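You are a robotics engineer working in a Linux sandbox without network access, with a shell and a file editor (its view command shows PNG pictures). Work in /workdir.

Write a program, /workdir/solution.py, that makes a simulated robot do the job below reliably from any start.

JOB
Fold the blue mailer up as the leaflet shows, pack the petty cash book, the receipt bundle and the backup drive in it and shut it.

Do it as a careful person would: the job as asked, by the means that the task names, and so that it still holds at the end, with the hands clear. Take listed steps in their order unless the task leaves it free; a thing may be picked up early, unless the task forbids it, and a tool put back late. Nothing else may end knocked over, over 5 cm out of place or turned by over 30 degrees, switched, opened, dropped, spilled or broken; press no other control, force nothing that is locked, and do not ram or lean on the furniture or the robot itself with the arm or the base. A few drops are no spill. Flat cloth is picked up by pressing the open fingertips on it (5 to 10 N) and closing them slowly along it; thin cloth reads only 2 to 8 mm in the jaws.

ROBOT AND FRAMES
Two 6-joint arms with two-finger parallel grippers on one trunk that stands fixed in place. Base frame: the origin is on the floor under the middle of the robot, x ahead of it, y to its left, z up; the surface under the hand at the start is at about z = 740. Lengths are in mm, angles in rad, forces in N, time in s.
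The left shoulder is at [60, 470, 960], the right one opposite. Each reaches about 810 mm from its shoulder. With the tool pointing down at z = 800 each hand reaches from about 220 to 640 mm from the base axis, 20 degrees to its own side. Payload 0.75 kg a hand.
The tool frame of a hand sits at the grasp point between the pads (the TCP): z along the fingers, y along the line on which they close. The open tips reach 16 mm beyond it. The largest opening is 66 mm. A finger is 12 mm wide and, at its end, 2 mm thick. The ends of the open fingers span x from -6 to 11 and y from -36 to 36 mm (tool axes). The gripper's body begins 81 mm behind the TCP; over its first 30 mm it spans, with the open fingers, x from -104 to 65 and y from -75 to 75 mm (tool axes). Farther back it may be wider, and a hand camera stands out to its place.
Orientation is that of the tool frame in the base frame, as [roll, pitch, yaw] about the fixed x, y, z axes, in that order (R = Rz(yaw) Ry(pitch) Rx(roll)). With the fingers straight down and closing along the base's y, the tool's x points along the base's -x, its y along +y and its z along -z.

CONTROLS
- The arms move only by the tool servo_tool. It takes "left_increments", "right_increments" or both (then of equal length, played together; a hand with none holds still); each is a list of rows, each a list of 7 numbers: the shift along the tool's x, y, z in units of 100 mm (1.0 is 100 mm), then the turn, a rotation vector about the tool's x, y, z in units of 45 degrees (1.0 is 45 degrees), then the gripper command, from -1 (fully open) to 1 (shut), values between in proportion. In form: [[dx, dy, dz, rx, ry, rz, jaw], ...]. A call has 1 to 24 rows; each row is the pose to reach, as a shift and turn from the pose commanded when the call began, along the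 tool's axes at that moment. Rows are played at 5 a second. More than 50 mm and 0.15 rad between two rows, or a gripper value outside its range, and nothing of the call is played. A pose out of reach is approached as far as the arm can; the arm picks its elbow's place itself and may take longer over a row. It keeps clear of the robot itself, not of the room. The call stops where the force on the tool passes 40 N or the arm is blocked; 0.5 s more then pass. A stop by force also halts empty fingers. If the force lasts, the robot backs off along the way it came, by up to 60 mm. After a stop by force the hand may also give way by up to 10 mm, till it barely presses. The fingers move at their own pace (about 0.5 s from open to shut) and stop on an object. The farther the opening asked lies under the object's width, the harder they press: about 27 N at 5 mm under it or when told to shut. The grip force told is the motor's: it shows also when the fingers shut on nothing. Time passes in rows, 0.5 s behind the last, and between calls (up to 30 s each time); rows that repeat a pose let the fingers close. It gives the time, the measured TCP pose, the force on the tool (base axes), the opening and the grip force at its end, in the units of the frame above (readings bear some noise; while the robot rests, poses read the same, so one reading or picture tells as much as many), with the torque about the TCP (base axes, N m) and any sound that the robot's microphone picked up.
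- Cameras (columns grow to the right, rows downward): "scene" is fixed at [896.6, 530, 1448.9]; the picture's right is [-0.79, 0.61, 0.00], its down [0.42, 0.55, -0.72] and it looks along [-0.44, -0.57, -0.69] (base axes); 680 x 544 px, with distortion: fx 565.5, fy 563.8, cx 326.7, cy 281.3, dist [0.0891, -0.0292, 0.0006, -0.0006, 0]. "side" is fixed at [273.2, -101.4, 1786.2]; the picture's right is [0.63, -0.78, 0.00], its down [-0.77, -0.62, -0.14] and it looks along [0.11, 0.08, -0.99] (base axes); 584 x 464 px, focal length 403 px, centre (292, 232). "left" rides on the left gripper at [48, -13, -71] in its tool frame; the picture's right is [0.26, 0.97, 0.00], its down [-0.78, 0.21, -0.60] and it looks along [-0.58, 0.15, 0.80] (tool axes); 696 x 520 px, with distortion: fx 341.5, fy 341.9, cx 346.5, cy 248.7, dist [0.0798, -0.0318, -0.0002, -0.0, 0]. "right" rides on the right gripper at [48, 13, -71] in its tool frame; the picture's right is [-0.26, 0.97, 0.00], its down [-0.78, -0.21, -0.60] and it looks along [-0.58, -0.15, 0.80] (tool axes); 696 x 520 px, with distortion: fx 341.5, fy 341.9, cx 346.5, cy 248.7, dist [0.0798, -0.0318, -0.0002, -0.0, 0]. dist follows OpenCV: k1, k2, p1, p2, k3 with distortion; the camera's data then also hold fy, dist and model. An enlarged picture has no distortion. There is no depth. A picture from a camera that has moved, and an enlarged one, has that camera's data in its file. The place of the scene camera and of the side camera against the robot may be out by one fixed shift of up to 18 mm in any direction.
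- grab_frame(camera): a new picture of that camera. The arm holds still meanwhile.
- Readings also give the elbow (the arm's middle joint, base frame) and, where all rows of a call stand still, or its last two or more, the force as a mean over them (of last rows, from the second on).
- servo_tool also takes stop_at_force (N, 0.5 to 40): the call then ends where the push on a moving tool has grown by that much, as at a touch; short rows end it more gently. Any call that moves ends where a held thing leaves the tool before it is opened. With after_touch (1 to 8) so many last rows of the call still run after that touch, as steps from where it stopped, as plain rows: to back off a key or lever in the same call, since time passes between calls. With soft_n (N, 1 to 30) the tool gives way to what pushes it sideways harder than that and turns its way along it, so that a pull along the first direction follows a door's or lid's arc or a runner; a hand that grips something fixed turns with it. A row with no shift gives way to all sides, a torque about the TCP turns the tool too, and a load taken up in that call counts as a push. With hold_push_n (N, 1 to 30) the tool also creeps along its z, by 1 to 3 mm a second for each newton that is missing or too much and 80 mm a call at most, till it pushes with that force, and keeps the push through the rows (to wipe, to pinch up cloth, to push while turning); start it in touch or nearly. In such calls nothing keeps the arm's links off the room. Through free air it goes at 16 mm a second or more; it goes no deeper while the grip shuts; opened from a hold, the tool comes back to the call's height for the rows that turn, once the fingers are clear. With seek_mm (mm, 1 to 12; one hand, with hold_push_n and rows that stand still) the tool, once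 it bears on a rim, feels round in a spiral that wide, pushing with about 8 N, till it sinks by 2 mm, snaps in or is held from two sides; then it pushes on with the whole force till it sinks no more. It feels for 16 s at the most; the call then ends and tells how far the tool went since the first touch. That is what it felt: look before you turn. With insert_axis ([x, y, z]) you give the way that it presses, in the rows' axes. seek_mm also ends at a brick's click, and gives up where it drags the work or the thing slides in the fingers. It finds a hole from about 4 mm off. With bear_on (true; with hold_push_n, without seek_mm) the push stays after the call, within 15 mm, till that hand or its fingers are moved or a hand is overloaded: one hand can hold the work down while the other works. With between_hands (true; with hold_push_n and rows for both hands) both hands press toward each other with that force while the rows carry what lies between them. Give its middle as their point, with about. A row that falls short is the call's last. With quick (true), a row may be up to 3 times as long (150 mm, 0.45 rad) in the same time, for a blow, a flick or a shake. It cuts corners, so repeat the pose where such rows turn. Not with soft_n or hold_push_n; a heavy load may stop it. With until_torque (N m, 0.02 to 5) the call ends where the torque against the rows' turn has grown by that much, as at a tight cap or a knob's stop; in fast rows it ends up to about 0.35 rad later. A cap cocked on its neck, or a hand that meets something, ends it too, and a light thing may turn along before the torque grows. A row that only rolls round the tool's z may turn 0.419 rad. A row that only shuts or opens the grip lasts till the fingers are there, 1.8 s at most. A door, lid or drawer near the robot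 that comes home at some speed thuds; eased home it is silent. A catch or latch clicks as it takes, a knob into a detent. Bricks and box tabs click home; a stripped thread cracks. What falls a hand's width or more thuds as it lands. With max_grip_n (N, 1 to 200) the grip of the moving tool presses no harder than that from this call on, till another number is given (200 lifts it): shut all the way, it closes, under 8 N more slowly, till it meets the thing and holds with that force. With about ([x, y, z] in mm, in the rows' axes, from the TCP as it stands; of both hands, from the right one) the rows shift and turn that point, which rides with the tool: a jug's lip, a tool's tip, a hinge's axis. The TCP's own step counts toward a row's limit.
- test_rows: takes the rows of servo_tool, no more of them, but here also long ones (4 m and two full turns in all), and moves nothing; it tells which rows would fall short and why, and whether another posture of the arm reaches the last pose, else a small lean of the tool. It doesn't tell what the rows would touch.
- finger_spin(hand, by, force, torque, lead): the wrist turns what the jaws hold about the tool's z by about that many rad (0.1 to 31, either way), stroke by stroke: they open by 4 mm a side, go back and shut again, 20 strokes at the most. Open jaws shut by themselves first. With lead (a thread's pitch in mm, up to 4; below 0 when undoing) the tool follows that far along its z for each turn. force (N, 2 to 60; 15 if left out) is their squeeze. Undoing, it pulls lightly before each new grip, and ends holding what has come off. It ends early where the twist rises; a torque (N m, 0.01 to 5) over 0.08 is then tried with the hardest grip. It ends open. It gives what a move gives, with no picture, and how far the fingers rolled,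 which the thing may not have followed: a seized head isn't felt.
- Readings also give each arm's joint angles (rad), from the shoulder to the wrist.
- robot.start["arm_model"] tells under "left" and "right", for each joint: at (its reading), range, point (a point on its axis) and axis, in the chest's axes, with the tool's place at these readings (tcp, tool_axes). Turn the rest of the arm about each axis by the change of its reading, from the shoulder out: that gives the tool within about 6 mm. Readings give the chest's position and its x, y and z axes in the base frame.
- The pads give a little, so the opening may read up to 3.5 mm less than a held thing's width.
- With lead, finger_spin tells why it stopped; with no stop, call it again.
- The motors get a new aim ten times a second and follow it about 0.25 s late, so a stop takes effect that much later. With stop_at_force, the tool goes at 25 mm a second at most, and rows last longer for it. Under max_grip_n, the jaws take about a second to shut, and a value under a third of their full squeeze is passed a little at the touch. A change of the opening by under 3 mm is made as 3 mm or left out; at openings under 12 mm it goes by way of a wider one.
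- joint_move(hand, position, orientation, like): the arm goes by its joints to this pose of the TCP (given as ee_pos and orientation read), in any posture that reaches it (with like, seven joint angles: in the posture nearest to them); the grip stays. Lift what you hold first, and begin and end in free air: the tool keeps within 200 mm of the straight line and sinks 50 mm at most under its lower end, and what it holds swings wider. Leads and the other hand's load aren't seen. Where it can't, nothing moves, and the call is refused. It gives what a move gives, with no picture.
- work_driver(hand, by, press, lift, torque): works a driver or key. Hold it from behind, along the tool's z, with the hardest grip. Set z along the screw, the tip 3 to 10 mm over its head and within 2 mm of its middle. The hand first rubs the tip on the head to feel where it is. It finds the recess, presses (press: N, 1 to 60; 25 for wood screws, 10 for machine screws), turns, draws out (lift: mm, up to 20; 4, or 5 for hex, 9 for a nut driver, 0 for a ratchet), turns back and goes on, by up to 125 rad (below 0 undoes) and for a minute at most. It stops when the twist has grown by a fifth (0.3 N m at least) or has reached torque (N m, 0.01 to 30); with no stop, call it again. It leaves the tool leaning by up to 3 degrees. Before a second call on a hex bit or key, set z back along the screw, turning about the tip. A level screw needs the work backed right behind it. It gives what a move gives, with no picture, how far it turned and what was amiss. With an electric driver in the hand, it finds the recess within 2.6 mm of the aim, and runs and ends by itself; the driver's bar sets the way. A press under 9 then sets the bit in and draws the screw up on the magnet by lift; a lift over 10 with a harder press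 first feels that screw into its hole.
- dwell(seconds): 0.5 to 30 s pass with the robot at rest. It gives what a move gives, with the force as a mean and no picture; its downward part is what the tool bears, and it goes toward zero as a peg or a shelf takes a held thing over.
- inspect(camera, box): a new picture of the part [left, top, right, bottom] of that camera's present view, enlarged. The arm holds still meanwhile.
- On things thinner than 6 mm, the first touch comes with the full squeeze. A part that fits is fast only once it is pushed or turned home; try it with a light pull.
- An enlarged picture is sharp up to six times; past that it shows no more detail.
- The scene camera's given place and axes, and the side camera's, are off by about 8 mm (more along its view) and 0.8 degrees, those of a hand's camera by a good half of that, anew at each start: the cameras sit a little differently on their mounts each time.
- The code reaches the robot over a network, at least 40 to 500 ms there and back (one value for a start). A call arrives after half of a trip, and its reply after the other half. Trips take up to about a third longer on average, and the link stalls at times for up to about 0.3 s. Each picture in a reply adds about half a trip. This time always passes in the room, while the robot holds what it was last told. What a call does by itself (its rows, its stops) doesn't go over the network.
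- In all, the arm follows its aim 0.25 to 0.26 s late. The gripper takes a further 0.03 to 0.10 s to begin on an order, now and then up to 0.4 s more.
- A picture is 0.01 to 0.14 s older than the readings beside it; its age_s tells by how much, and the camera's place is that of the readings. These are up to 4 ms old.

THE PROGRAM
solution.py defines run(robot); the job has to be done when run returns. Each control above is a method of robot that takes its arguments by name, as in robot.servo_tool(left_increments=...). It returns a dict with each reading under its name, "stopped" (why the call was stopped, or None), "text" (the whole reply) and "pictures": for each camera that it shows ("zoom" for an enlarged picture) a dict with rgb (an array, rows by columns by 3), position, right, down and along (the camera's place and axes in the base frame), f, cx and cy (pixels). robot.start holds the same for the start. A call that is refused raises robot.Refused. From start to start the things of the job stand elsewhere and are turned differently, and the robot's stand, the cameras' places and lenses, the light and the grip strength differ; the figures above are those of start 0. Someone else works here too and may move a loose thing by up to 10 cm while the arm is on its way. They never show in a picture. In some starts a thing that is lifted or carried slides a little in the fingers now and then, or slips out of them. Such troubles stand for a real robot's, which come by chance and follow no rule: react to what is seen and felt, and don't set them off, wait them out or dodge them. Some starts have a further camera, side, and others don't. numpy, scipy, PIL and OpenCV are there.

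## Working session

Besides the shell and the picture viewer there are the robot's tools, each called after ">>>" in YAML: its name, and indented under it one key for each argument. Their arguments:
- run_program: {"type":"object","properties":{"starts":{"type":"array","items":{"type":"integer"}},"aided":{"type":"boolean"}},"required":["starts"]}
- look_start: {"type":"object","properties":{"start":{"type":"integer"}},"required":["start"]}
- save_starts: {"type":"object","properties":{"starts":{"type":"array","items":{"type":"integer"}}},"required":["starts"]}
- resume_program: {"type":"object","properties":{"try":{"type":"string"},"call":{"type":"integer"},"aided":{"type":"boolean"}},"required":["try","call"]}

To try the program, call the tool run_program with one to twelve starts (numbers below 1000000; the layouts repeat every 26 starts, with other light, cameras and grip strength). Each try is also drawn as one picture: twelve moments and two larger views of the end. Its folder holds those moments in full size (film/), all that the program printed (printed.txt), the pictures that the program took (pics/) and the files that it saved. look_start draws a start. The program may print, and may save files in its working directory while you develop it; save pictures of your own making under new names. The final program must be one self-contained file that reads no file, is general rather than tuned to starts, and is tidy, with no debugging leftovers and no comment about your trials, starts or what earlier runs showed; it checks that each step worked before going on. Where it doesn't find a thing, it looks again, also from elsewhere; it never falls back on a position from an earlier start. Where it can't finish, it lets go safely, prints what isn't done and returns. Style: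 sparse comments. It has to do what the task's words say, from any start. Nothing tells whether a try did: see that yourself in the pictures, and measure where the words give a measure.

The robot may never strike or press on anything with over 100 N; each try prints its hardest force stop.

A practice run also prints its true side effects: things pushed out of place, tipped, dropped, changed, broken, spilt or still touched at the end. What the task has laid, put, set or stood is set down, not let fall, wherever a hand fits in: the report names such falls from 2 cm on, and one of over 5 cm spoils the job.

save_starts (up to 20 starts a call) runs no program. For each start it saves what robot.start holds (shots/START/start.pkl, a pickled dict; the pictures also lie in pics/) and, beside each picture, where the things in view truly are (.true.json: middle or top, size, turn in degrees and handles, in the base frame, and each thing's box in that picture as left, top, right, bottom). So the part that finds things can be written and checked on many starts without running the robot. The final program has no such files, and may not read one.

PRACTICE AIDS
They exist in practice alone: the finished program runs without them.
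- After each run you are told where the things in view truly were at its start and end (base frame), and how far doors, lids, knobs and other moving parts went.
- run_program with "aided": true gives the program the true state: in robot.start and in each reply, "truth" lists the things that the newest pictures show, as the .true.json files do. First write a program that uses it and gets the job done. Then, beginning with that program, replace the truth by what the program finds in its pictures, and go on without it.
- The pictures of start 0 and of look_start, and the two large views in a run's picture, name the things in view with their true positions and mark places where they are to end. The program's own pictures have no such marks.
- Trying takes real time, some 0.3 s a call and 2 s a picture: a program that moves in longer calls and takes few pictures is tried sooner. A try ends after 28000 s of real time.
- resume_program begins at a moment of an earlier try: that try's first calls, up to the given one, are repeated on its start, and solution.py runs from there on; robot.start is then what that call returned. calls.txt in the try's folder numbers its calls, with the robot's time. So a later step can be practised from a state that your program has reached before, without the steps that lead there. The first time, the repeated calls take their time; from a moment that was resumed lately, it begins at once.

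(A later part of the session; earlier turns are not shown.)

```bash
cd /workdir; cat src/a_core.py src/b_box.py src/c_view.py src/d_err.py
```

```text
"""Folds a roll-end mailer with two arms, packs three things into it and shuts it."""
import re
from functools import cached_property

import cv2
import numpy as np
from scipy.optimize import least_squares
from scipy.spatial.transform import Rotation

HANDS = ('left', 'right')
SIDE = {'left': 1, 'right': -1}
HAND = {1: 'left', -1: 'right'}
X, Y, Z = np.eye(3)


class Failed(Exception):
    pass


class Blocked(Failed):
    pass


def vec(*a):
    return np.array(a, float)


def unit(v):
    return np.asarray(v, float) / np.linalg.norm(v)


def cosd(a):
    return np.cos(np.radians(a))


def sind(a):
    return np.sin(np.radians(a))


def wrap(a, period=360.0):
    return (a + period / 2) % period - period / 2


def rot(w):
    return cv2.Rodrigues(np.asarray(w, float))[0]


def turn(axis, degrees):
    return rot(np.asarray(axis, float) * np.radians(degrees))


def rotvec(R):
    return Rotation.from_matrix(R).as_rotvec()


def frame(R=None, p=(0, 0, 0)):
    T = np.eye(4)
    if R is not None:
        T[:3, :3] = R
    T[:3, 3] = p
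    return T


def inv(T):
    return frame(T[:3, :3].T, -T[:3, :3].T @ T[:3, 3])


def apply(T, P):
    return np.asarray(P, float) @ T[:3, :3].T + T[:3, 3]


def shift(T, d):
    return frame(None, d) @ T


def nudge(x):
    """Small rigid motion from a shift in mm and a rotation vector in degrees."""
    return frame(rot(np.radians(x[3:6])), x[:3])


def blend(A, B, t):
    return frame(A[:3, :3] @ rot(t * rotvec(A[:3, :3].T @ B[:3, :3])), A[:3, 3] + t * (B[:3, 3] - A[:3, 3]))


# ---------------------------------------------------------------- arm kinematics

UPPER, FORE, WRIST = np.hypot(59.55, 300), 300.0, 199.8
BEND = np.arctan2(59.55, 300)
FLANGE = np.array([[0, 0, 1.0], [0, 1, 0], [-1, 0, 0]])
Q_LOW = vec(-3.054, -1.815, 0.035, -3.054, -1.832, -3.054)
Q_HIGH = vec(3.054, 1.221, 3.106, 3.054, 2.199, 3.054)


def joint_signs(s):
    return vec(-s, 1, 1, -s, 1, -s)


def links(s, q):
    """Frames of the six joints and of the tool, for joint angles in right-handed signs."""
    T = frame(rot(Z * q[0]), (60, 470 * s, 960))
    out = [T]
    for axis, angle, shift in ((Y, q[1], (0, 0, 0)), (Y, q[2] - np.pi / 2, (59.55, 0, 300)), (X, q[3], (200, 0, 0)),
                               (Y, q[4], (100, 0, 0)), (X, q[5], (0, 0, 0))):
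        T = T @ frame(rot(axis * angle), shift)
        out.append(T)
    return out + [T @ frame(FLANGE, (WRIST, 0, 0))]


def solve_arm(s, T, near=None):
    """Joint angles for a tool pose (nearest to `near`), or None where the arm is too short."""
    w = T[:3, 3] - WRIST * T[:3, 2] - vec(60, 470 * s, 960)
    r, d = np.hypot(w[0], w[1]), np.linalg.norm(w)
    if d > UPPER + FORE - 1 or d < 80:
        return None
    shoulder = np.pi / 2 - np.arctan2(w[2], r) - np.arccos((UPPER ** 2 + d * d - FORE ** 2) / (2 * UPPER * d)) - BEND
    elbow = np.pi - np.arccos((UPPER ** 2 + FORE ** 2 - d * d) / (2 * UPPER * FORE)) + BEND
    waist = np.arctan2(w[1], w[0])
    M = (rot(Z * waist) @ rot(Y * (shoulder + elbow - np.pi / 2))).T @ T[:3, :3] @ FLANGE.T
    options = []
    for k in (1, -1):
        options.append(vec(waist, shoulder, elbow, np.arctan2(k * M[1, 0], -k * M[2, 0]),
                           k * np.arccos(np.clip(M[0, 0], -1, 1)), np.arctan2(k * M[0, 1], k * M[0, 2])))
    if near is None:
        return options[0]
    for q in options:
        q[3::2] = near[3::2] + wrap(q[3::2] - near[3::2], 2 * np.pi)
    return min(options, key=lambda q: np.abs(q - near).sum())


def in_range(q, margin=0.03):
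    return q is not None and bool(np.all(q > Q_LOW + margin) and np.all(q < Q_HIGH - margin))


def attitude(heading, tilt, spin):
    """Tool axes: turned by `spin` about the vertical, then the fingers swung by `tilt` from down toward `heading`."""
    return turn(vec(sind(heading), -cosd(heading), 0), tilt) @ turn(Z, spin) @ np.diag([-1.0, 1, -1])


def jacobian(s, q, point=None):
    """How the tool moves (mm at `point`, rad) with each joint."""
    F = links(s, q)
    point = F[-1][:3, 3] if point is None else point
    axes = [T[:3, k] for T, k in zip(F, (2, 1, 1, 0, 1, 0))]
    return np.array([np.r_[np.cross(a, point - T[:3, 3]), a] for a, T in zip(axes, F)]).T


# ---------------------------------------------------------------- the mailer

TABLE, CARD = 740.0, 2.8
HALF_U, HALF_V, HEIGHT, LID = 66.5, 108.3, 68.8, 130.2


def arc(centre, radius, a0, a1, n=5):
    return [(centre[0] + radius * cosd(a), centre[1] + radius * sind(a)) for a in np.linspace(a0, a1, n)]


def mirrored(half):
    return half + [(u, -v) for u, v in half[::-1] if v]


def build_panels():
    """name: (parent, point on the crease, crease axis, outline) on the flat blank; u runs to the lid, v to the left."""
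    panels = {
        'floor': (None, None, None, mirrored([(66.5, 108.3), (-66.5, 108.3)])),
        'front': ('floor', (-66.5, 0), Y, mirrored([(-66.5, 105.3), (-135.2, 105.3)] + arc((-135.2, 0), 10.5, 90, 0))),
        'back': ('floor', (66.5, 0), -Y, mirrored([(135.3, 105.3), (66.5, 105.3)])),
        'lid': ('back', (135.3, 0), -Y, mirrored([(265.5, 97.3), (135.3, 97.3)])),
        'tuck': ('lid', (265.5, 0), -Y, mirrored(arc((307.5, 73), 19.5, 0, 90) + [(265.5, 92.5)])),
    }
    ear = [(133.5, 105.3), (130.8, 143), (118, 167.5), (73, 167.5), (70, 164.5), (70, 105.3)]
    wing = [(258.5, 97.3), (236, 157.5), (192.5, 157.5), (177.3, 148.5), (163.7, 138.8), (150.5, 126.5), (141.3, 112.5),
            (138, 97.3)]
    for s, k in ((1, 'L'), (-1, 'R')):
        for name, parent, crease, outline in (
                ('earB', 'back', 105, ear), ('earF', 'front', 105, [(-u, v) for u, v in ear]), ('wing', 'lid', 97, wing),
                ('outer', 'floor', 108.3, [(67.7, 108.3), (67.7, 177.5), (-67.7, 177.5), (-67.7, 108.3)]),
                ('top', 'outer' + k, 177.3, [(63.6, 177.5), (63.6, 184.2), (-63.6, 184.2), (-63.6, 177.5)]),
                ('inner', 'top' + k, 184.2, [(63.6, 184.2), (60.7, 251.5), (-60.7, 251.5), (-63.6, 184.2)])):
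            panels[name + k] = (parent, (0, s * crease), s * X, [(u, s * v) for u, v in outline])
    for name, (parent, point, axis, outline) in panels.items():
        outline = np.array(outline, float)
        if cv2.contourArea(outline.astype(np.float32), True) < 0:
            outline = outline[::-1]
        panels[name] = (parent, None if point is None else vec(*point, 0), axis, outline)
    return panels


PANELS = build_panels()
CREASES = [name for name in PANELS if name != 'floor']


def panel_frames(pose, angles):
    """Where each panel's flat coordinates lie in the base frame; z = 0 is the middle of the card."""
    out = {'floor': pose}
    for name in CREASES:
        parent, point, axis, _ = PANELS[name]
        R = turn(axis, angles.get(name, 0.0))
        out[name] = out[parent] @ frame(R, point - R @ point)
    return out


def on_table(x, y, yaw):
    return frame(turn(Z, yaw), (x, y, TABLE + CARD / 2))


def inside(outline, P):
    a, b = outline, np.roll(outline, -1, 0)
    u, v = P[:, :1], P[:, 1:2]
    spans = (a[:, 1] > v) != (b[:, 1] > v)
    cross = a[:, 0] + (v - a[:, 1]) * (b[:, 0] - a[:, 0]) / np.where(b[:, 1] == a[:, 1], 1, b[:, 1] - a[:, 1])
    return (spans & (u < cross)).sum(1) % 2 == 1


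def rim_samples(outline, step):
    """Points along an outline, with their outward normals."""
    points, normals = [], []
    for a, b in zip(outline, np.roll(outline, -1, 0)):
        length = np.linalg.norm(b - a)
        n = max(1, int(round(length / step)))
        points += [a + (b - a) * (i + 0.5) / n for i in range(n)]
        normals += [vec(b[1] - a[1], a[0] - b[0]) / length] * n
    return np.pad(points, ((0, 0), (0, 1))), np.pad(normals, ((0, 0), (0, 1)))


def on_blank(P):
    return np.any([inside(p[3], P) for p in PANELS.values()], 0)


def blank_rim():
    points, normals = map(np.vstack, zip(*[rim_samples(p[3], 5) for p in PANELS.values()]))
    free = ~on_blank(points + 2 * normals) & ~on_blank(points + 5 * normals)
    return points[free], normals[free]


RIM, RIM_NORMALS = blank_rim()


# ---------------------------------------------------------------- pictures

class View:
    """A picture with its lens; `pose` is the camera's frame (right, down, along) in the base frame."""

    def __init__(self, picture):
        self.rgb = np.asarray(picture['rgb']).astype(np.float32)
        axes = np.array([picture['right'], picture['down'], picture['along']], float).T
        self.pose = frame(Rotation.from_matrix(axes).as_matrix(), picture['position'])
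        self.focal = vec(picture['f'], picture.get('fy') or picture['f'])
        self.centre = vec(picture['cx'], picture['cy']) - 0.5
        self.dist = np.zeros(5) if picture.get('dist') is None else np.array(picture['dist'], float)
        self.size = vec(*self.rgb.shape[1::-1])
        self.blue = self.rgb[..., 2] - self.rgb[..., 0]
        self.hidden = np.zeros(self.rgb.shape[:2], np.float32)

    @cached_property
    def signs(self):
        """Tint toward blue, brightness and what the arms hide, for finding edges."""
        red, green, blue = cv2.split(cv2.GaussianBlur(self.rgb, (0, 0), 0.7))
        return cv2.merge([(blue - red) / (blue + red + 14), np.log(green + blue + 25), self.hidden])

    def project(self, P, pose=None):
        q = apply(inv(self.pose if pose is None else pose), P)
        depth = np.maximum(q[..., 2], 1e-3)
        x, y = np.clip(q[..., 0] / depth, -4, 4), np.clip(q[..., 1] / depth, -4, 4)
        k1, k2, p1, p2, k3 = self.dist
        r2 = np.minimum(x * x + y * y, 2.0)
        d = 1 + r2 * (k1 + r2 * (k2 + r2 * k3))
        return np.stack([x * d + 2 * p1 * x * y + p2 * (r2 + 2 * x * x),
                         y * d + p1 * (r2 + 2 * y * y) + 2 * p2 * x * y], -1) * self.focal + self.centre

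    def rays(self, pixels):
        K = np.array([[self.focal[0], 0, self.centre[0]], [0, self.focal[1], self.centre[1]], [0, 0, 1]])
        xy = cv2.undistortPoints(np.asarray(pixels, float).reshape(-1, 1, 2), K, self.dist)[:, 0]
        return np.c_[xy, np.ones(len(xy))] @ self.pose[:3, :3].T

    def on_plane(self, pixels, z):
        d = self.rays(pixels)
        return self.pose[:3, 3] + d * ((z - self.pose[2, 3]) / d[:, 2:])

    def shows(self, pixels, margin=2):
        return np.all((pixels > margin) & (pixels < self.size - 1 - margin), -1)


def sample(image, pixels):
    m = np.asarray(pixels, np.float32)
    m = m[:, None] if m.ndim == 2 else m
    out = cv2.remap(image, m[..., 0], m[..., 1], cv2.INTER_LINEAR, borderMode=cv2.BORDER_REPLICATE)
    return out[:, 0] if np.ndim(pixels) == 2 else out


def screen_normals(view, P, along, out):
    """Pixels of edge points, and the unit normals of the edges in the picture on the side of `out`."""
    px = view.project(P)
    t = view.project(P + along) - px
    n = np.c_[t[:, 1], -t[:, 0]] / (np.linalg.norm(t, axis=1, keepdims=True) + 1e-9)
    return px, n * np.sign(np.sum(n * (view.project(P + out) - px), 1, keepdims=True) + 1e-12)


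def peaks(score, steps):
    """Place of each row's largest value, between the samples."""
    i = np.clip(score.argmax(1), 1, score.shape[1] - 2)
    rows = np.arange(len(score))
    a, b, c = score[rows, i - 1], score[rows, i], score[rows, i + 1]
    return steps[i] + np.clip(0.5 * (a - c) / np.minimum(a - 2 * b + c, -1e-6), -1, 1) * (steps[1] - steps[0]), i


def rim_edges(view, pose, reach):
    """Finds the flat blank's rim near where `pose` puts it: rim indices, pixels found, their normals."""
    P = apply(pose, RIM + Z * CARD / 2)
    out = RIM_NORMALS @ pose[:3, :3].T
    px, n = screen_normals(view, P, np.cross(Z, out), out)
    steps = np.arange(-reach, reach + 0.1, 0.5)
    line = px[:, None] + n[:, None] * steps[None, :, None]
    drop = sample(view.blue, line - n[:, None]) - sample(view.blue, line + n[:, None])
    offset, i = peaks(drop * (1 - 0.4 * np.abs(steps) / reach), steps)
    found = px + n * offset[:, None]
    near, far = sample(view.rgb, found - 3 * n), sample(view.rgb, found + 5 * n)
    good = (view.shows(found, 6) & (drop[np.arange(len(i)), i] > 14) & (np.abs(offset) < reach - 0.6)
            & (near[:, 2] > 1.35 * near[:, 0] + 10) & (near[:, 2] > 70) & (far[:, 0] > 0.5 * near[:, 2])
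            & (far[:, 2] < 1.25 * far[:, 0]) & (sample(view.hidden, found) < 0.1))
    return np.flatnonzero(good), found[good], n[good]


# ---------------------------------------------------------------- the arms' shape and errors

MOUNT = {1: frame(rot(np.radians([-31.17, -23.97, 72.43])), (48.21, -12.69, -70.83)),
         -1: frame(rot(np.radians([-25.70, -33.37, 100.79])), (48.21, 12.69, -70.83))}
TIP = vec(3.3, 0, 16.3)


def block(xs, ys, zs):
    return np.array([(x, y, z) for x in xs for y in ys for z in zs], float)


FINGER = np.vstack([block((-2, 8.5), (0, 2), (16.3,)), block((-18.5, 16), (2.5, 20), (-20,)),
                    block((-28, 27), (3.5, 25), (-44,)), block((-22, 24), (3.5, 25), (-75,))])
BODY = [block((-22, 28), (-75, 75), (-97, -76)), block((-104, -55), (-23, 23), (-135, -88)),
        block((-55, -20), (-15, 15), (-130, -98)), block((42, 65), (-23, 23), (-92, -70)),
        block((-30, 30), (-30, 30), (-140, -97))]
LIMBS = [(1, block((-25, 75), (-30, 30), (0, 325))), (2, block((-25, 205), (-28, 28), (-25, 25))),
         (3, block((0, 120), (-35, 35), (-25, 25))), (4, block((-20, 70), (-32, 32), (-22, 58)))]


def arm_hulls(s, q, width):
    """Convex pieces that cover an arm: the two fingers, the gripper's body, the links."""
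    F = links(s, q)
    fingers = [(FINGER + Y * width / 2) * vec(1, k, 1) for k in (1, -1)]
    return [apply(F[-1], P) for P in fingers + BODY] + [apply(F[i], P) for i, P in LIMBS]


def hide(view, hulls, margin):
    mask = np.zeros(view.hidden.shape, np.uint8)
    for P in hulls:
        P = np.linspace(P[:, None], P[None], 7).reshape(-1, 3)
        P = P[apply(inv(view.pose), P)[:, 2] > 8]
        if len(P) > 2:
            cv2.fillConvexPoly(mask, cv2.convexHull(view.project(P).astype(np.int32)), 1)
    view.hidden = cv2.dilate(mask, np.ones((2 * margin + 1,) * 2, np.uint8)).astype(np.float32)


def camera_pose(s, q, error):
    """True pose of a hand's camera; `error` holds six joint offsets (degrees) and the mount's nudge."""
    return links(s, q + np.radians(error[:6]))[-1] @ MOUNT[s] @ nudge(error[6:])


def colour_masks(rgb):
    red, blue = rgb[..., 0], rgb[..., 2]
    return (blue > 1.3 * red + 6) & (blue > 65) & (rgb[..., 1] > red), (blue < 1.2 * red) & (red > 80)


def search_blank(views):
    """Rough x, y and yaw of the flat blank, by laying its shape over what the pictures show of the table."""
    cell = 4.0
    xs, ys = np.arange(-150, 950, cell), np.arange(-700, 700, cell)
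    grid = np.stack([*np.meshgrid(xs, ys, indexing='ij'), np.full((len(xs), len(ys)), TABLE + CARD)], -1)
    votes = np.zeros(grid.shape[:2], np.float32)
    for view in views:
        px = view.project(grid)
        blue, bare = colour_masks(sample(view.rgb, px))
        votes += (blue * 1.0 - bare) * view.shows(px) * (sample(view.hidden, px) < 0.5) * (grid[..., 0] > 195)
    span = np.arange(-88, 89) * cell
    local = np.stack(np.meshgrid(span, span, indexing='ij'), -1).reshape(-1, 2)
    shape = on_blank(local).reshape(len(span), -1).astype(np.float32)
    best = (-np.inf,)
    for yaw in range(-90, 91, 2):
        turned = cv2.warpAffine(shape, cv2.getRotationMatrix2D((88, 88), yaw, 1), shape.shape)
        score = cv2.matchTemplate(votes, turned, cv2.TM_CCORR)
        i, j = np.unravel_index(score.argmax(), score.shape)
        best = max(best, (score[i, j] / shape.sum(), xs[i + 88], ys[j + 88], yaw))
    return vec(*best[1:]) if best[0] > 0.3 else None


def sight_blank(view, pose, rough):
    """The camera's pose in the blank's frame with the square root of its information, or None."""
    if rough:
        blue, bare = (cv2.GaussianBlur(m * (1 - view.hidden), (0, 0), 3) for m in colour_masks(view.rgb))
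        within, beyond = apply(pose, RIM - 6 * RIM_NORMALS), apply(pose, RIM + 6 * RIM_NORMALS)

        def match(T):
            a, b = view.project(within, T), view.project(beyond, T)
            return np.sum(sample(blue, a) * sample(bare, b) * view.shows(a) * view.shows(b))
        swings = np.arange(-rough, rough + 0.1)
        view.pose = max((view.pose @ nudge(vec(0, 0, 0, a, b, c)) for a in swings for b in swings for c in swings[::2]),
                        key=match)
    for reach in (14, 10, 6, 3, 3):
        index, found, normals = rim_edges(view, pose, reach)
        if len(index) < 50:
            return None
        P, start = apply(pose, RIM[index] + Z * CARD / 2), view.pose
        fit = least_squares(lambda x: np.r_[np.sum((view.project(P, start @ nudge(x)) - found) * normals, 1), 0.02 * x],
                            np.zeros(6), loss='cauchy', f_scale=max(0.5, reach / 5))
        view.pose = start @ nudge(fit.x)
    if np.percentile(np.abs(fit.fun[:-6]), 75) > 0.7:
        return None
    spread = np.linalg.inv(fit.jac.T @ fit.jac) * 0.8 ** 2 + np.diag(vec(0.6, 0.6, 0.6, 0.12, 0.12, 0.12) ** 2)
    return inv(pose) @ view.pose, np.linalg.cholesky(np.linalg.inv(spread)).T


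def adjust(sightings, place):
    """Fits the blank's place and both arms' errors to the hand cameras' sightings of the blank."""
    usual = np.tile(vec(1, 1, 1, 2.5, 2.5, 2.5, 5, 5, 5, 0.5, 0.5, 0.5), 2)

    def misfits(x):
        out = []
        for s, q, seen, weight in sightings:
            D = inv(on_table(*x[:3]) @ seen) @ camera_pose(s, q, x[3:15] if s == 1 else x[15:])
            out.append(weight @ np.r_[D[:3, 3], np.degrees(rotvec(D[:3, :3]))])
        return np.r_[np.ravel(out), x[3:] / usual, (x[:3] - place) / 30]
    x = least_squares(misfits, np.r_[place, np.zeros(24)], loss='soft_l1', f_scale=2.0).x
    return x[:3], {'left': x[3:15], 'right': x[15:]}, np.linalg.norm(misfits(x)[:-27].reshape(-1, 6), axis=1)
```

```bash
cd /workdir; cat src/e_rig.py src/f_track.py src/f_xitems.py
```

```text
# ---------------------------------------------------------------- moving

OPEN, SHUT = -1.0, 1.0
STIFFNESS = vec(170, 330, 230, 65, 100, 10) * 1000


def slack(s, q):
    """How far each joint sags under its command, and how far friction holds it back (rad)."""
    reach = np.linalg.norm(apply(links(s, q)[-1], (0, 0, -130))[:2] - (60, 470 * s)) / 100 - 4
    return (np.radians([0, 1.2 + 0.32 * reach, 0.27, 0, 0.05, 0]),
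            np.radians([0.15, 1.05 + 0.12 * reach, 0.4, 0.15, 0.22, 0.16]))


def jaw_for(width):
    return float(np.clip(1 - width / 33, -1, 1))


class Rig:
    """The two arms. Poses are true tool poses; joint offsets and friction are made up for on the way to the motors."""

    adrift = frozenset(HANDS)  # hands whose commanded pose is known only roughly: at the start and after a stop

    def __init__(self, robot):
        self.robot = robot
        self.now = robot.start
        self.error = {h: np.zeros(12) for h in HANDS}
        self.fixed = {c: View(p) for c, p in robot.start['pictures'].items() if c in ('scene', 'side')}
        self.jaw = {h: OPEN for h in HANDS}
        self.aim, self.goal, self.lean, self.bias, self.load = {}, {}, {}, {}, {}
        for h in HANDS:
            self.sync(h)

    def sync(self, h):
        self.aim[h], self.goal[h] = self.reading(h), self.pose(h)
        self.lean[h], self.bias[h], self.load[h] = np.zeros(6), np.zeros(6), np.zeros(3)

    def command(self, h, q):
        sag, friction = slack(SIDE[h], q)
        q = q + self.lean[h] * friction - sag + self.bias[h] + self.load[h] @ jacobian(SIDE[h], q)[:3] / STIFFNESS
        return links(SIDE[h], q - np.radians(self.error[h][:6]))[-1]

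    def jump(self, h, T):
        """Goes by the joints; afterwards the commanded pose is known exactly."""
        q = self.solve(h, T, None)
        aim = self.command(h, q)
        self.now = self.robot.joint_move(hand=h, position=aim[:3, 3].tolist(),
                                         orientation=Rotation.from_matrix(aim[:3, :3]).as_euler('xyz').tolist(),
                                         like=np.insert(q * joint_signs(SIDE[h]), 2, 0).tolist())
        self.aim[h], self.goal[h] = aim, T
        self.adrift = self.adrift - {h}

    def reading(self, h):
        return frame(Rotation.from_euler('xyz', self.now[h + '_orientation']).as_matrix(), self.now[h + '_ee_pos'])

    def motors(self, h, T=None):
        q = np.delete(self.now[h + '_joint angles'], 2) * joint_signs(SIDE[h])
        exact = solve_arm(SIDE[h], self.reading(h) if T is None else T, q)
        return exact if exact is not None and np.abs(exact - q).max() < 0.02 else q

    def joints(self, h):
        return self.motors(h) + np.radians(self.error[h][:6])

    def pose(self, h):
        return links(SIDE[h], self.joints(h))[-1]

    def force(self, h):
        return np.array(self.now[h + '_force'], float)

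    def width(self, h):
        return self.now[h + '_gripper_width']

    def send(self, paths, **options):
        """Plays motor poses, {hand: [(pose, jaw), ...]}; goes on where card has only slipped from between the pads."""
        slips = 0
        while any(paths.values()):
            rows = {}
            for h, path in paths.items():
                steps = [(inv(self.aim[h]) @ T, jaw) for T, jaw in path[:24]]
                rows[h + '_increments'] = [[*(D[:3, 3] / 100).tolist(), *(rotvec(D[:3, :3]) / (np.pi / 4)).tolist(), jaw]
                                           for D, jaw in steps]
                self.aim[h], self.jaw[h] = path[:24][-1]
            self.now = self.robot.servo_tool(**rows, **options)
            stop = self.now['stopped'] or 'out of reach' in self.now['text'] and 'a pose was out of reach'
            if not stop:
                paths = {h: path[24:] for h, path in paths.items()}
                continue
            self.adrift, slips = set(HANDS), slips + 1
            slipped = re.search(r'row (\d+).*held thing left', stop)
            if not slipped or slips > 8:
                for h in HANDS:
                    self.sync(h)
                raise Blocked(stop)
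            rest = {h: path[int(slipped.group(1)):] or path[-1:] for h, path in paths.items()}
            count = max(map(len, rest.values()))
            rest = {h: rest.get(h) or [(self.aim[h], self.jaw[h])] * count for h in HANDS}
            self.aim = {h: self.reading(h) for h in HANDS}
            paths = self.spread(rest)

    def plan(self, paths, step, by_joints=False):
        """Joint angles and jaw values, row by row, on the way through the given poses."""
        state = {h: (self.goal[h], self.jaw[h], solve_arm(SIDE[h], self.goal[h], self.joints(h))) for h in paths}
        rows = {h: [] for h in paths}
        for i in range(max(map(len, paths.values()))):
            ends, count = {}, 1
            for h, path in paths.items():
                point = path[min(i, len(path) - 1)]
                T, jaw = point if isinstance(point, tuple) else (point, state[h][1])
                ends[h] = (T, jaw, self.solve(h, T, None if by_joints else state[h][2]))
                D = inv(state[h][0]) @ T
                count = max(count, np.linalg.norm(apply(D, TIP) - TIP) / step,
                            np.linalg.norm(rotvec(D[:3, :3])) / min(0.125, step / 120),
                            np.abs(ends[h][2] - state[h][2]).max() / 0.15 * by_joints)
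            count = int(np.ceil(count))
            for h, (T, jaw, end) in ends.items():
                A, before, begin = state[h]
                q = begin
                for t in np.arange(1, count + 1) / count:
                    q = begin + t * (end - begin) if by_joints else self.solve(h, blend(A, T, t), q)
                    rows[h].append((q, float(before + t * (jaw - before))))
                state[h] = (T, jaw, q)
        return rows

    def solve(self, h, T, near):
        q = solve_arm(SIDE[h], T, near)
        if q is None or not in_range(q - np.radians(self.error[h][:6]), 0.015):
            raise Failed(f'the {h} arm cannot reach {np.round(T[:3, 3])}')
        return q

    def drive(self, rows, **options):
        """Plays planned rows, with each motor led by its friction in the way it is to turn."""
        paths = {}
        for h, path in rows.items():
            at, paths[h] = solve_arm(SIDE[h], self.goal[h], self.joints(h)), []
            for q, jaw in path:
                self.lean[h] = np.clip(self.lean[h] + (q - at) / 0.002, -1, 1)
                self.bias[h] = self.bias[h] * np.exp(-np.abs(q - at).max() / 0.3)
                paths[h].append((self.command(h, q), jaw))
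                at = q
            self.goal[h] = links(SIDE[h], at)[-1]
        self.send(self.spread(paths), **options)

    def spread(self, paths):
        """Puts rows in between wherever a step is longer than the robot takes."""
        out, before = {h: [] for h in paths}, dict(self.aim)
        for row in zip(*paths.values()):
            steps = [inv(before[h]) @ T for h, (T, _) in zip(paths, row)]
            n = 1 + int(max(max(np.linalg.norm(D[:3, 3]) / 49, np.linalg.norm(rotvec(D[:3, :3])) / 0.145) for D in steps))
            for h, (T, jaw) in zip(paths, row):
                out[h] += [(blend(before[h], T, (i + 1) / n), jaw) for i in range(n)]
                before[h] = T
        return out

    def move(self, paths, step=30.0, **options):
        """Straight pieces through poses, {hand: [pose or (pose, jaw), ...]}; the hands keep in step."""
        self.drive(self.plan(paths, step), **options)

    def go(self, h, *path, **options):
        self.move({h: list(path)}, **options)

    def swing(self, paths):
        """Like move, but by the joints: for free air."""
        for h in self.adrift & set(paths):
            self.jump(h, self.goal[h])
        self.drive(self.plan(paths, 40.0, by_joints=True))

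    def grip(self, h, jaw, force=200):
        self.send({h: [(self.aim[h], jaw)]}, max_grip_n=force)

    def wait(self, seconds):
        self.now = self.robot.dwell(seconds=seconds)

    def tip(self, h):
        return apply(self.pose(h), TIP)

    def miss(self, h):
        return self.tip(h) - apply(self.goal[h], TIP)

    def settle(self, *hands, within=1.0, tries=4):
        """Creeps up on the goal joint by joint: a joint that fell short is asked for that much more."""
        for _ in range(tries):
            paths = {}
            for h in hands:
                if np.linalg.norm(self.miss(h)) > within:
                    s, q = SIDE[h], self.joints(h)
                    goal = solve_arm(s, self.goal[h], q)
                    lag = goal - q
                    far = np.abs(lag) * np.linalg.norm(jacobian(s, q)[:3], axis=0) > 0.4 * within
                    self.bias[h] = np.clip(self.bias[h] + far * lag * np.where(lag * self.lean[h] > 0, 1, 0.5), -0.012, 0.012)
                    self.lean[h] = np.where(far, np.sign(lag), self.lean[h])
                    paths[h] = [(self.command(h, goal), self.jaw[h])]
            if not paths:
                break
            self.send(self.spread(paths))

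    def press(self, loads, rows=3):
        """Changes, over some rows, the force that each hand is to bear on its work where it stands."""
        paths = {}
        for h, load in loads.items():
            q, paths[h] = solve_arm(SIDE[h], self.goal[h], self.joints(h)), []
            for self.load[h] in np.linspace(self.load[h], load, rows + 1)[1:]:
                paths[h].append((self.command(h, q), self.jaw[h]))
        self.send(self.spread(paths))

    def relax(self, *hands, lift=0.3):
        """Takes the load off hands that press down, too little for the joints' friction to let them rise."""
        paths = {}
        for h in hands:
            q = self.joints(h)
            rise = np.linalg.lstsq(jacobian(SIDE[h], q), vec(0, 0, 1, 0, 0, 0), rcond=1e-6)[0]
            self.goal[h], self.bias[h], self.load[h] = self.pose(h), np.zeros(6), np.zeros(3)
            self.lean[h] = lift * np.clip(rise / 0.001, -1, 1)
            paths[h] = [(self.command(h, q), self.jaw[h])]
        self.send(self.spread(paths))

    def view(self, camera, picture):
        view = View(picture)
        if camera in HANDS:
            view.motors = self.motors(camera, view.pose @ inv(MOUNT[SIDE[camera]]))
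            view.pose = camera_pose(SIDE[camera], view.motors, self.error[camera])
        else:
            view.pose = self.fixed[camera].pose
        hulls = []
        for h in HANDS:
            hulls += arm_hulls(SIDE[h], self.joints(h), self.width(h))[:2 if h == camera else None]
        hide(view, hulls, 6 if camera in HANDS else 2)
        return view

    def look(self, camera):
        return self.view(camera, self.robot.grab_frame(camera=camera)['pictures'][camera])

    def zoom(self, camera, points):
        """An enlarged picture of the points from a fixed camera."""
        whole = self.fixed[camera]
        px = whole.project(points)
        half = whole.size * min(np.max(np.ptp(px, axis=0) / whole.size), 1) / 2
        middle = np.clip((px.min(0) + px.max(0)) / 2, half, whole.size - half)
        box = np.r_[middle - half, middle + half].round().astype(int).tolist()
        return self.view(camera, self.robot.inspect(camera=camera, box=box)['pictures']['zoom'])


# ---------------------------------------------------------------- following the mailer as it is folded

NAMES = list(PANELS)
PARENT = [NAMES.index(PANELS[name][0] or name) for name in NAMES]
CARRIES = np.eye(len(NAMES), dtype=bool)
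for child in range(1, len(NAMES)):
    CARRIES[:, child] |= CARRIES[:, PARENT[child]]
MAP_ORIGIN = vec(-140, -256)


def panel_map():
    """Which panel each square millimetre of the flat blank belongs to."""
    labels = np.full((512, 472), -1, np.int16)
    for i, name in enumerate(NAMES):
        cv2.fillPoly(labels, [np.round((PANELS[name][3] - MAP_ORIGIN) * 16).astype(np.int32)], i, shift=4)
    return labels


def panel_at(P):
    u, v = (np.clip(P[..., k] - MAP_ORIGIN[k] + 0.5, 0, PANEL_MAP.shape[1 - k] - 1).astype(np.int16) for k in (0, 1))
    return PANEL_MAP[v, u]


def panel_edges():
    """Samples of all outlines: points, outward normals, panel, and the crease that they lie on (0 for a cut edge)."""
    rims = [rim_samples(PANELS[name][3], 7) for name in NAMES]
    panel = np.concatenate([[i] * len(points) for i, (points, _) in enumerate(rims)])
    points, normals = map(np.vstack, zip(*rims))
    other, parent = panel_at(points + 1.5 * normals), np.array(PARENT)
    return points, normals, panel, np.select([other < 0, parent[panel] == other, parent[other] == panel], [0, panel, other])


PANEL_MAP = panel_map()
EDGE, EDGE_OUT, EDGE_PANEL, EDGE_CREASE = panel_edges()


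def all_frames(states):
    """Panel frames for rows of (x, y, yaw, crease angles)."""
    T = np.tile(np.eye(4), (len(states), len(NAMES), 1, 1))
    for i, name in enumerate(NAMES):
        _, point, axis, _ = PANELS[name]
        R = T[:, i, :3, :3] = Rotation.from_rotvec(np.radians(states[:, [2 + i]]) * (axis if i else Z)).as_matrix()
        if i:
            T[:, i, :3, 3] = point - R @ point
            T[:, i] = T[:, PARENT[i]] @ T[:, i]
        else:
            T[:, 0, :3, 3] = np.c_[states[:, :2], np.full(len(states), TABLE + CARD / 2)]
    return T


def in_sight(T, eye, P):
    """Whether no panel stands between the eye and the points; all are given for several states."""
    R, t = T[..., :3, :3].astype(np.float32), T[..., None, :3, 3].astype(np.float32)
    c, p = (eye.astype(np.float32) - t) @ R, (P[:, None].astype(np.float32) - t) @ R
    behind = (c[..., 2] * p[..., 2] < 0) & (np.abs(p[..., 2]) > 0.3)
    share = p[..., 2:] / np.where(behind, p[..., 2] - c[..., 2], 1)[..., None]
    hit = panel_at(p[..., :2] + share * (c[..., :2] - p[..., :2]))
    return ~np.any(behind & (hit == np.arange(len(NAMES))[:, None]), 1)


class Outline:
    """The edges `index` as a camera would see them in each of the states, and what its picture shows there."""

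    def __init__(self, view, states, T, index, step, count, rigid=False):
        panel, crease, eye = EDGE_PANEL[index], EDGE_CREASE[index], view.pose[:3, 3]
        R, t = T[..., :3, :3][:, panel], T[..., :3, 3][:, panel]
        face = np.sign(np.sum((eye - t) * R[..., 2], -1, keepdims=True)) * CARD / 2
        fold = np.where(crease > 0, states[:, 2 + crease], 0)
        out = np.einsum('kmij,mj->kmi', R, EDGE_OUT[index])
        mitre = np.tan(np.radians(np.clip(fold, -100, 100)) / 2)[..., None]
        self.points = P = t + np.einsum('kmij,mj->kmi', R, EDGE[index]) + face * (R[..., 2] - mitre * out)
        depth = (P - eye) @ view.pose[:3, 2]
        scale = view.focal[0] / np.maximum(depth, 20)
        self.pixels = px = view.project(P)
        along, across = view.project(P + np.cross(R[..., 2], out)) - px, view.project(P + out) - px
        length = np.linalg.norm(along, axis=-1) + 1e-9
        n = along[..., ::-1] * (1, -1) / length[..., None]
        width = np.sum(n * across, -1)
        self.normals = n = n * np.sign(width)[..., None]
        self.spacing = np.maximum(step * scale, 0.8)
        line = px[..., None, :] + (n * self.spacing[..., None])[..., None, :] * np.arange(-count - 1, count + 2)[:, None]
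        tint, light, hidden = np.moveaxis(sample(view.signs, line.reshape(len(T), -1, 2)).reshape(*line.shape[:3], 3), -1, 0)
        card = np.clip((tint - 0.1) / 0.12, 0, 1)
        cut = np.clip((tint[..., :-2] - tint[..., 2:]) / 0.22, 0, None)
        shade = np.abs(light[..., :-2] - light[..., 2:]) / 0.3 * card[..., 2:]
        self.strength = np.maximum(cut, np.minimum(shade, 0.6 + 0.1 * shade)) * np.maximum(card[..., :-2], 0.0)
        self.card = card[..., :count + 1].max(-1)
        seen = in_sight(T[:1], eye, P[:1]) if rigid else in_sight(T, eye, P)
        self.weight = (seen * (depth > 30) * view.shows(px, 4) * (hidden.max(-1) < 0.1) * np.minimum(length / scale, 1)
                       * np.clip(np.abs(width) / scale / 0.15 - 0.6, 0, 1)
                       * np.where(crease > 0, np.clip(np.abs(fold) / 60 - 0.3, 0, 0.5), 1))

    def score(self):
        taper = 1 - 0.5 * np.linspace(-1, 1, self.strength.shape[-1]) ** 2
        return np.sum(self.weight * (np.max(np.minimum(self.strength, 1) * taper, -1) + 0.4 * self.card - 0.7), -1)


def scores(views, states, index, step, rigid=False):
    T = all_frames(states)
    return sum(Outline(view, states, T, index, step, 2, rigid).score() for view in views)


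def scan_place(views, state, spans, steps):
    grid = np.array(np.meshgrid(*[np.arange(-a, a + 0.1, b) for a, b in zip(spans, steps)])).reshape(3, -1).T
    grid = grid[np.argsort(np.abs(grid / steps).sum(1))]
    best = []
    for part in np.array_split(grid, 1 + len(grid) // 300):
        states = state + np.pad(part, ((0, 0), (0, len(state) - 3)))
        values = scores(views, states, np.flatnonzero(EDGE_CREASE == 0)[::4], 0.4 * steps[0], True)
        best.append((values.max(), tuple(states[values.argmax()])))
    return np.array(max(best)[1])


def scan_crease(views, state, i, spread):
    """The likeliest angle of a crease, given that it should lie within about `spread` of the present one."""
    index = np.flatnonzero(CARRIES[i, EDGE_PANEL])
    step = np.degrees(3.5 / np.ptp(EDGE[index] @ np.cross(Z, PANELS[NAMES[i]][2])))
    offsets = np.arange(-int(3 * spread / step), int(3 * spread / step) + 1) * step
    offsets = offsets[(np.abs(state[2 + i] + offsets - 55) < 75) | (offsets == 0)]
    states = np.tile(state, (len(offsets), 1))
    states[:, 2 + i] += offsets
    values = scores(views, states, index[::1 + len(index) // 90], 1.2) - 1.5 * np.abs(offsets) / spread
    return states[values.argmax()]


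def refine(views, state, expected, spreads, steps):
    """Draws the model's edges onto those in the pictures; gives the state, its uncertainty and the share of edges found."""
    index, size = np.arange(len(EDGE)), len(state)
    prior = np.r_[spreads, np.tile([1.5, 1.5], len(views))] ** -2.0
    for step in steps:
        T, rows, misses, weights, found = all_frames(state[None]), [], [], [], []
        for k, view in enumerate(views):
            o = Outline(view, state[None], T, index, step, 5)
            use = np.flatnonzero(o.weight[0] > 0)
            if not len(use):
                continue
            P, n, strength = o.points[0, use], o.normals[0, use], o.strength[0, use]
            ticks = np.arange(-5.0, 6)
            offset, best = peaks(strength * (1 - 0.012 * ticks ** 2), ticks)
            sure = np.clip(strength[np.arange(len(use)), best] * 2 - 0.7, 0, 1) * (np.abs(offset) < 4.5)
            pull = np.stack([np.sum((view.project(P + d) - o.pixels[0, use]) * n, 1) for d in np.eye(3)], 1)
            J = np.zeros((len(use), len(prior)))
            J[:, :2], J[:, size + 2 * k:size + 2 * k + 2] = pull[:, :2], n
            for i, name in enumerate(NAMES):
                _, point, axis, _ = PANELS[name]
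                arm = np.cross(T[0, i, :3, :3] @ (axis if i else Z), P - apply(T[0, i], point if i else np.zeros(3)))
                J[:, 2 + i] = np.radians(np.sum(pull * arm, 1)) * CARRIES[i, EDGE_PANEL[use]]
            noise = np.hypot(np.linalg.norm(pull, axis=1) * max(step, 0.6), 0.6)
            rows.append(J / noise[:, None])
            misses.append(offset * o.spacing[0, use] / noise)
            weights.append(o.weight[0, use] * sure)
            found.append(o.weight[0, use])
        if not rows:
            return state, spreads, 0.0
        J, miss, weight, found = np.vstack(rows), *map(np.concatenate, (misses, weights, found))
        gap, change = np.pad(expected - state, (0, 2 * len(views))), np.zeros(len(prior))
        for _ in range(6):
            w = 0.3 * weight / (1 + (miss - J @ change) ** 2) ** 1.5
            H = J.T @ (J * w[:, None]) + np.diag(prior)
            change = np.linalg.solve(H, J.T @ (w * miss) + prior * gap)
        state = state + change[:size]
    return state, np.sqrt(np.diag(np.linalg.inv(H)))[:size], np.sum(weight * (np.abs(miss - J @ change) < 2)) / found.sum()


def track(views, state, spreads):
    """Place and crease angles of the mailer, starting from what they should be."""
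    if spreads[0] > 5:
        state = scan_place(views, state, (24, 24, 7.5), (8, 8, 2.5))
        state = refine(views, state, state, np.r_[8, 8, 3, np.ones(len(CREASES))], (2,))[0]
    for i in range(1, len(NAMES)):
        if spreads[2 + i] >= 4:
            state = scan_crease(views, state, i, spreads[2 + i])
    return refine(views, state, state, np.minimum(spreads, 6), (1.6, 1.0, 0.6, 0.6))


# ---------------------------------------------------------------- finding the three things

BOOK, RECEIPTS, DRIVE = 'petty cash book', 'receipt bundle', 'backup drive'
THICK = 15.0
# patches of each top face: from, to along its length; from, to across it; brightness and redness against the table
LOOKS = {BOOK: [(-56, 56, -28, 28, -0.3, 1.0), (-56, 56, 21, 28, -0.7, 0.15), (14, 35, -17, 13, 0.0, 0.65)],
         RECEIPTS: [(-57.5, 57.5, -28, 28, 0.35, 0.0), (-50, 52, -22, 22, 0.22, 0.0), (-3, 3, -28, 28, 0.0, 0.75)],
         DRIVE: [(-50, 50, -27, 27, -0.9, 0.0), (-16, 16, -20, 20, 0.25, 0.0)]}


def from_above(views, corner, counts, cell, z):
    """Brightness and redness at height z, merged over the views; the table and the blue card count as zero."""
    axes = [corner[k] + cell * np.arange(counts[k]) for k in (0, 1)]
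    grid = np.stack([*np.meshgrid(*axes, indexing='ij'), np.full(counts, z)], -1)
    total, weights = np.zeros((*counts, 2), np.float32), np.full(counts, 1e-6, np.float32)
    for view in views:
        px, depth = view.project(grid), apply(inv(view.pose), grid)[..., 2]
        red, green, blue = cv2.split(sample(view.rgb, px))
        good = view.shows(px) & (depth > 40) & (sample(view.hidden, px) < 0.1) & (blue - red < 0.27 * (blue + red + 14))
        if good.sum() > 300:
            signs = np.stack([np.log(red + green + blue + 30), np.log((red + 10) / (green + 10))], -1)
            weight = good * (view.focal[0] / np.maximum(depth, 40)) ** 2
            total += (signs - np.median(signs[good], 0)) * weight[..., None]
            weights += weight
    return np.clip(total / weights[..., None], (-1.2, -0.1), (0.7, 1.2)).astype(np.float32)


def match_item(name, picture, cell, yaws):
    """The best match of a thing's look: score, row and column of its middle, yaw."""
    half = int(68 / cell)
    size = (2 * half + 1,) * 2
    span = np.arange(-half, half + 1) * cell
    x, y = np.meshgrid(span, span, indexing='ij')
    energy = (cv2.blur(picture ** 2, size) - cv2.blur(picture, size) ** 2).sum(-1)[half:-half, half:-half] * x.size
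    best = []
    for yaw in yaws:
        a, b, look = x * cosd(yaw) + y * sind(yaw), y * cosd(yaw) - x * sind(yaw), np.zeros((*size, 2))
        for a0, a1, b0, b1, *colour in LOOKS[name]:
            cover = np.clip(np.min([a - a0, a1 - a, b - b0, b1 - b], 0) / cell + 0.5, 0, 1)
            look += (colour - look) * cover[..., None]
        look = (look - look.mean((0, 1))).astype(np.float32)
        own = np.sum(look ** 2)
        score = cv2.matchTemplate(picture, look, cv2.TM_CCORR) / np.sqrt(own * (np.maximum(energy, 0) + 0.15 * own))
        i, j = np.unravel_index(score.argmax(), score.shape)
        best.append((score[i, j], i + half, j + half, yaw))
    return max(best)


def find_item(name, views, middle, spans, z):
    """Score and (x, y, yaw of its length) of a thing whose middle lies within `spans` of `middle`."""
    yaws = np.arange(0, 360 if name == BOOK else 180, 10)
    for cell in (3.0, 1.0):
        corner = middle - spans - 68
        picture = from_above(views, corner, tuple((2 * (spans + 68) / cell).astype(int) + 1), cell, z)
        score, i, j, yaw = match_item(name, picture, cell, yaws)
        middle, spans, yaws = corner + cell * vec(i, j), vec(25, 25), yaw + np.arange(-9, 10, 1.5)
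    return score, vec(*middle, yaw)
```

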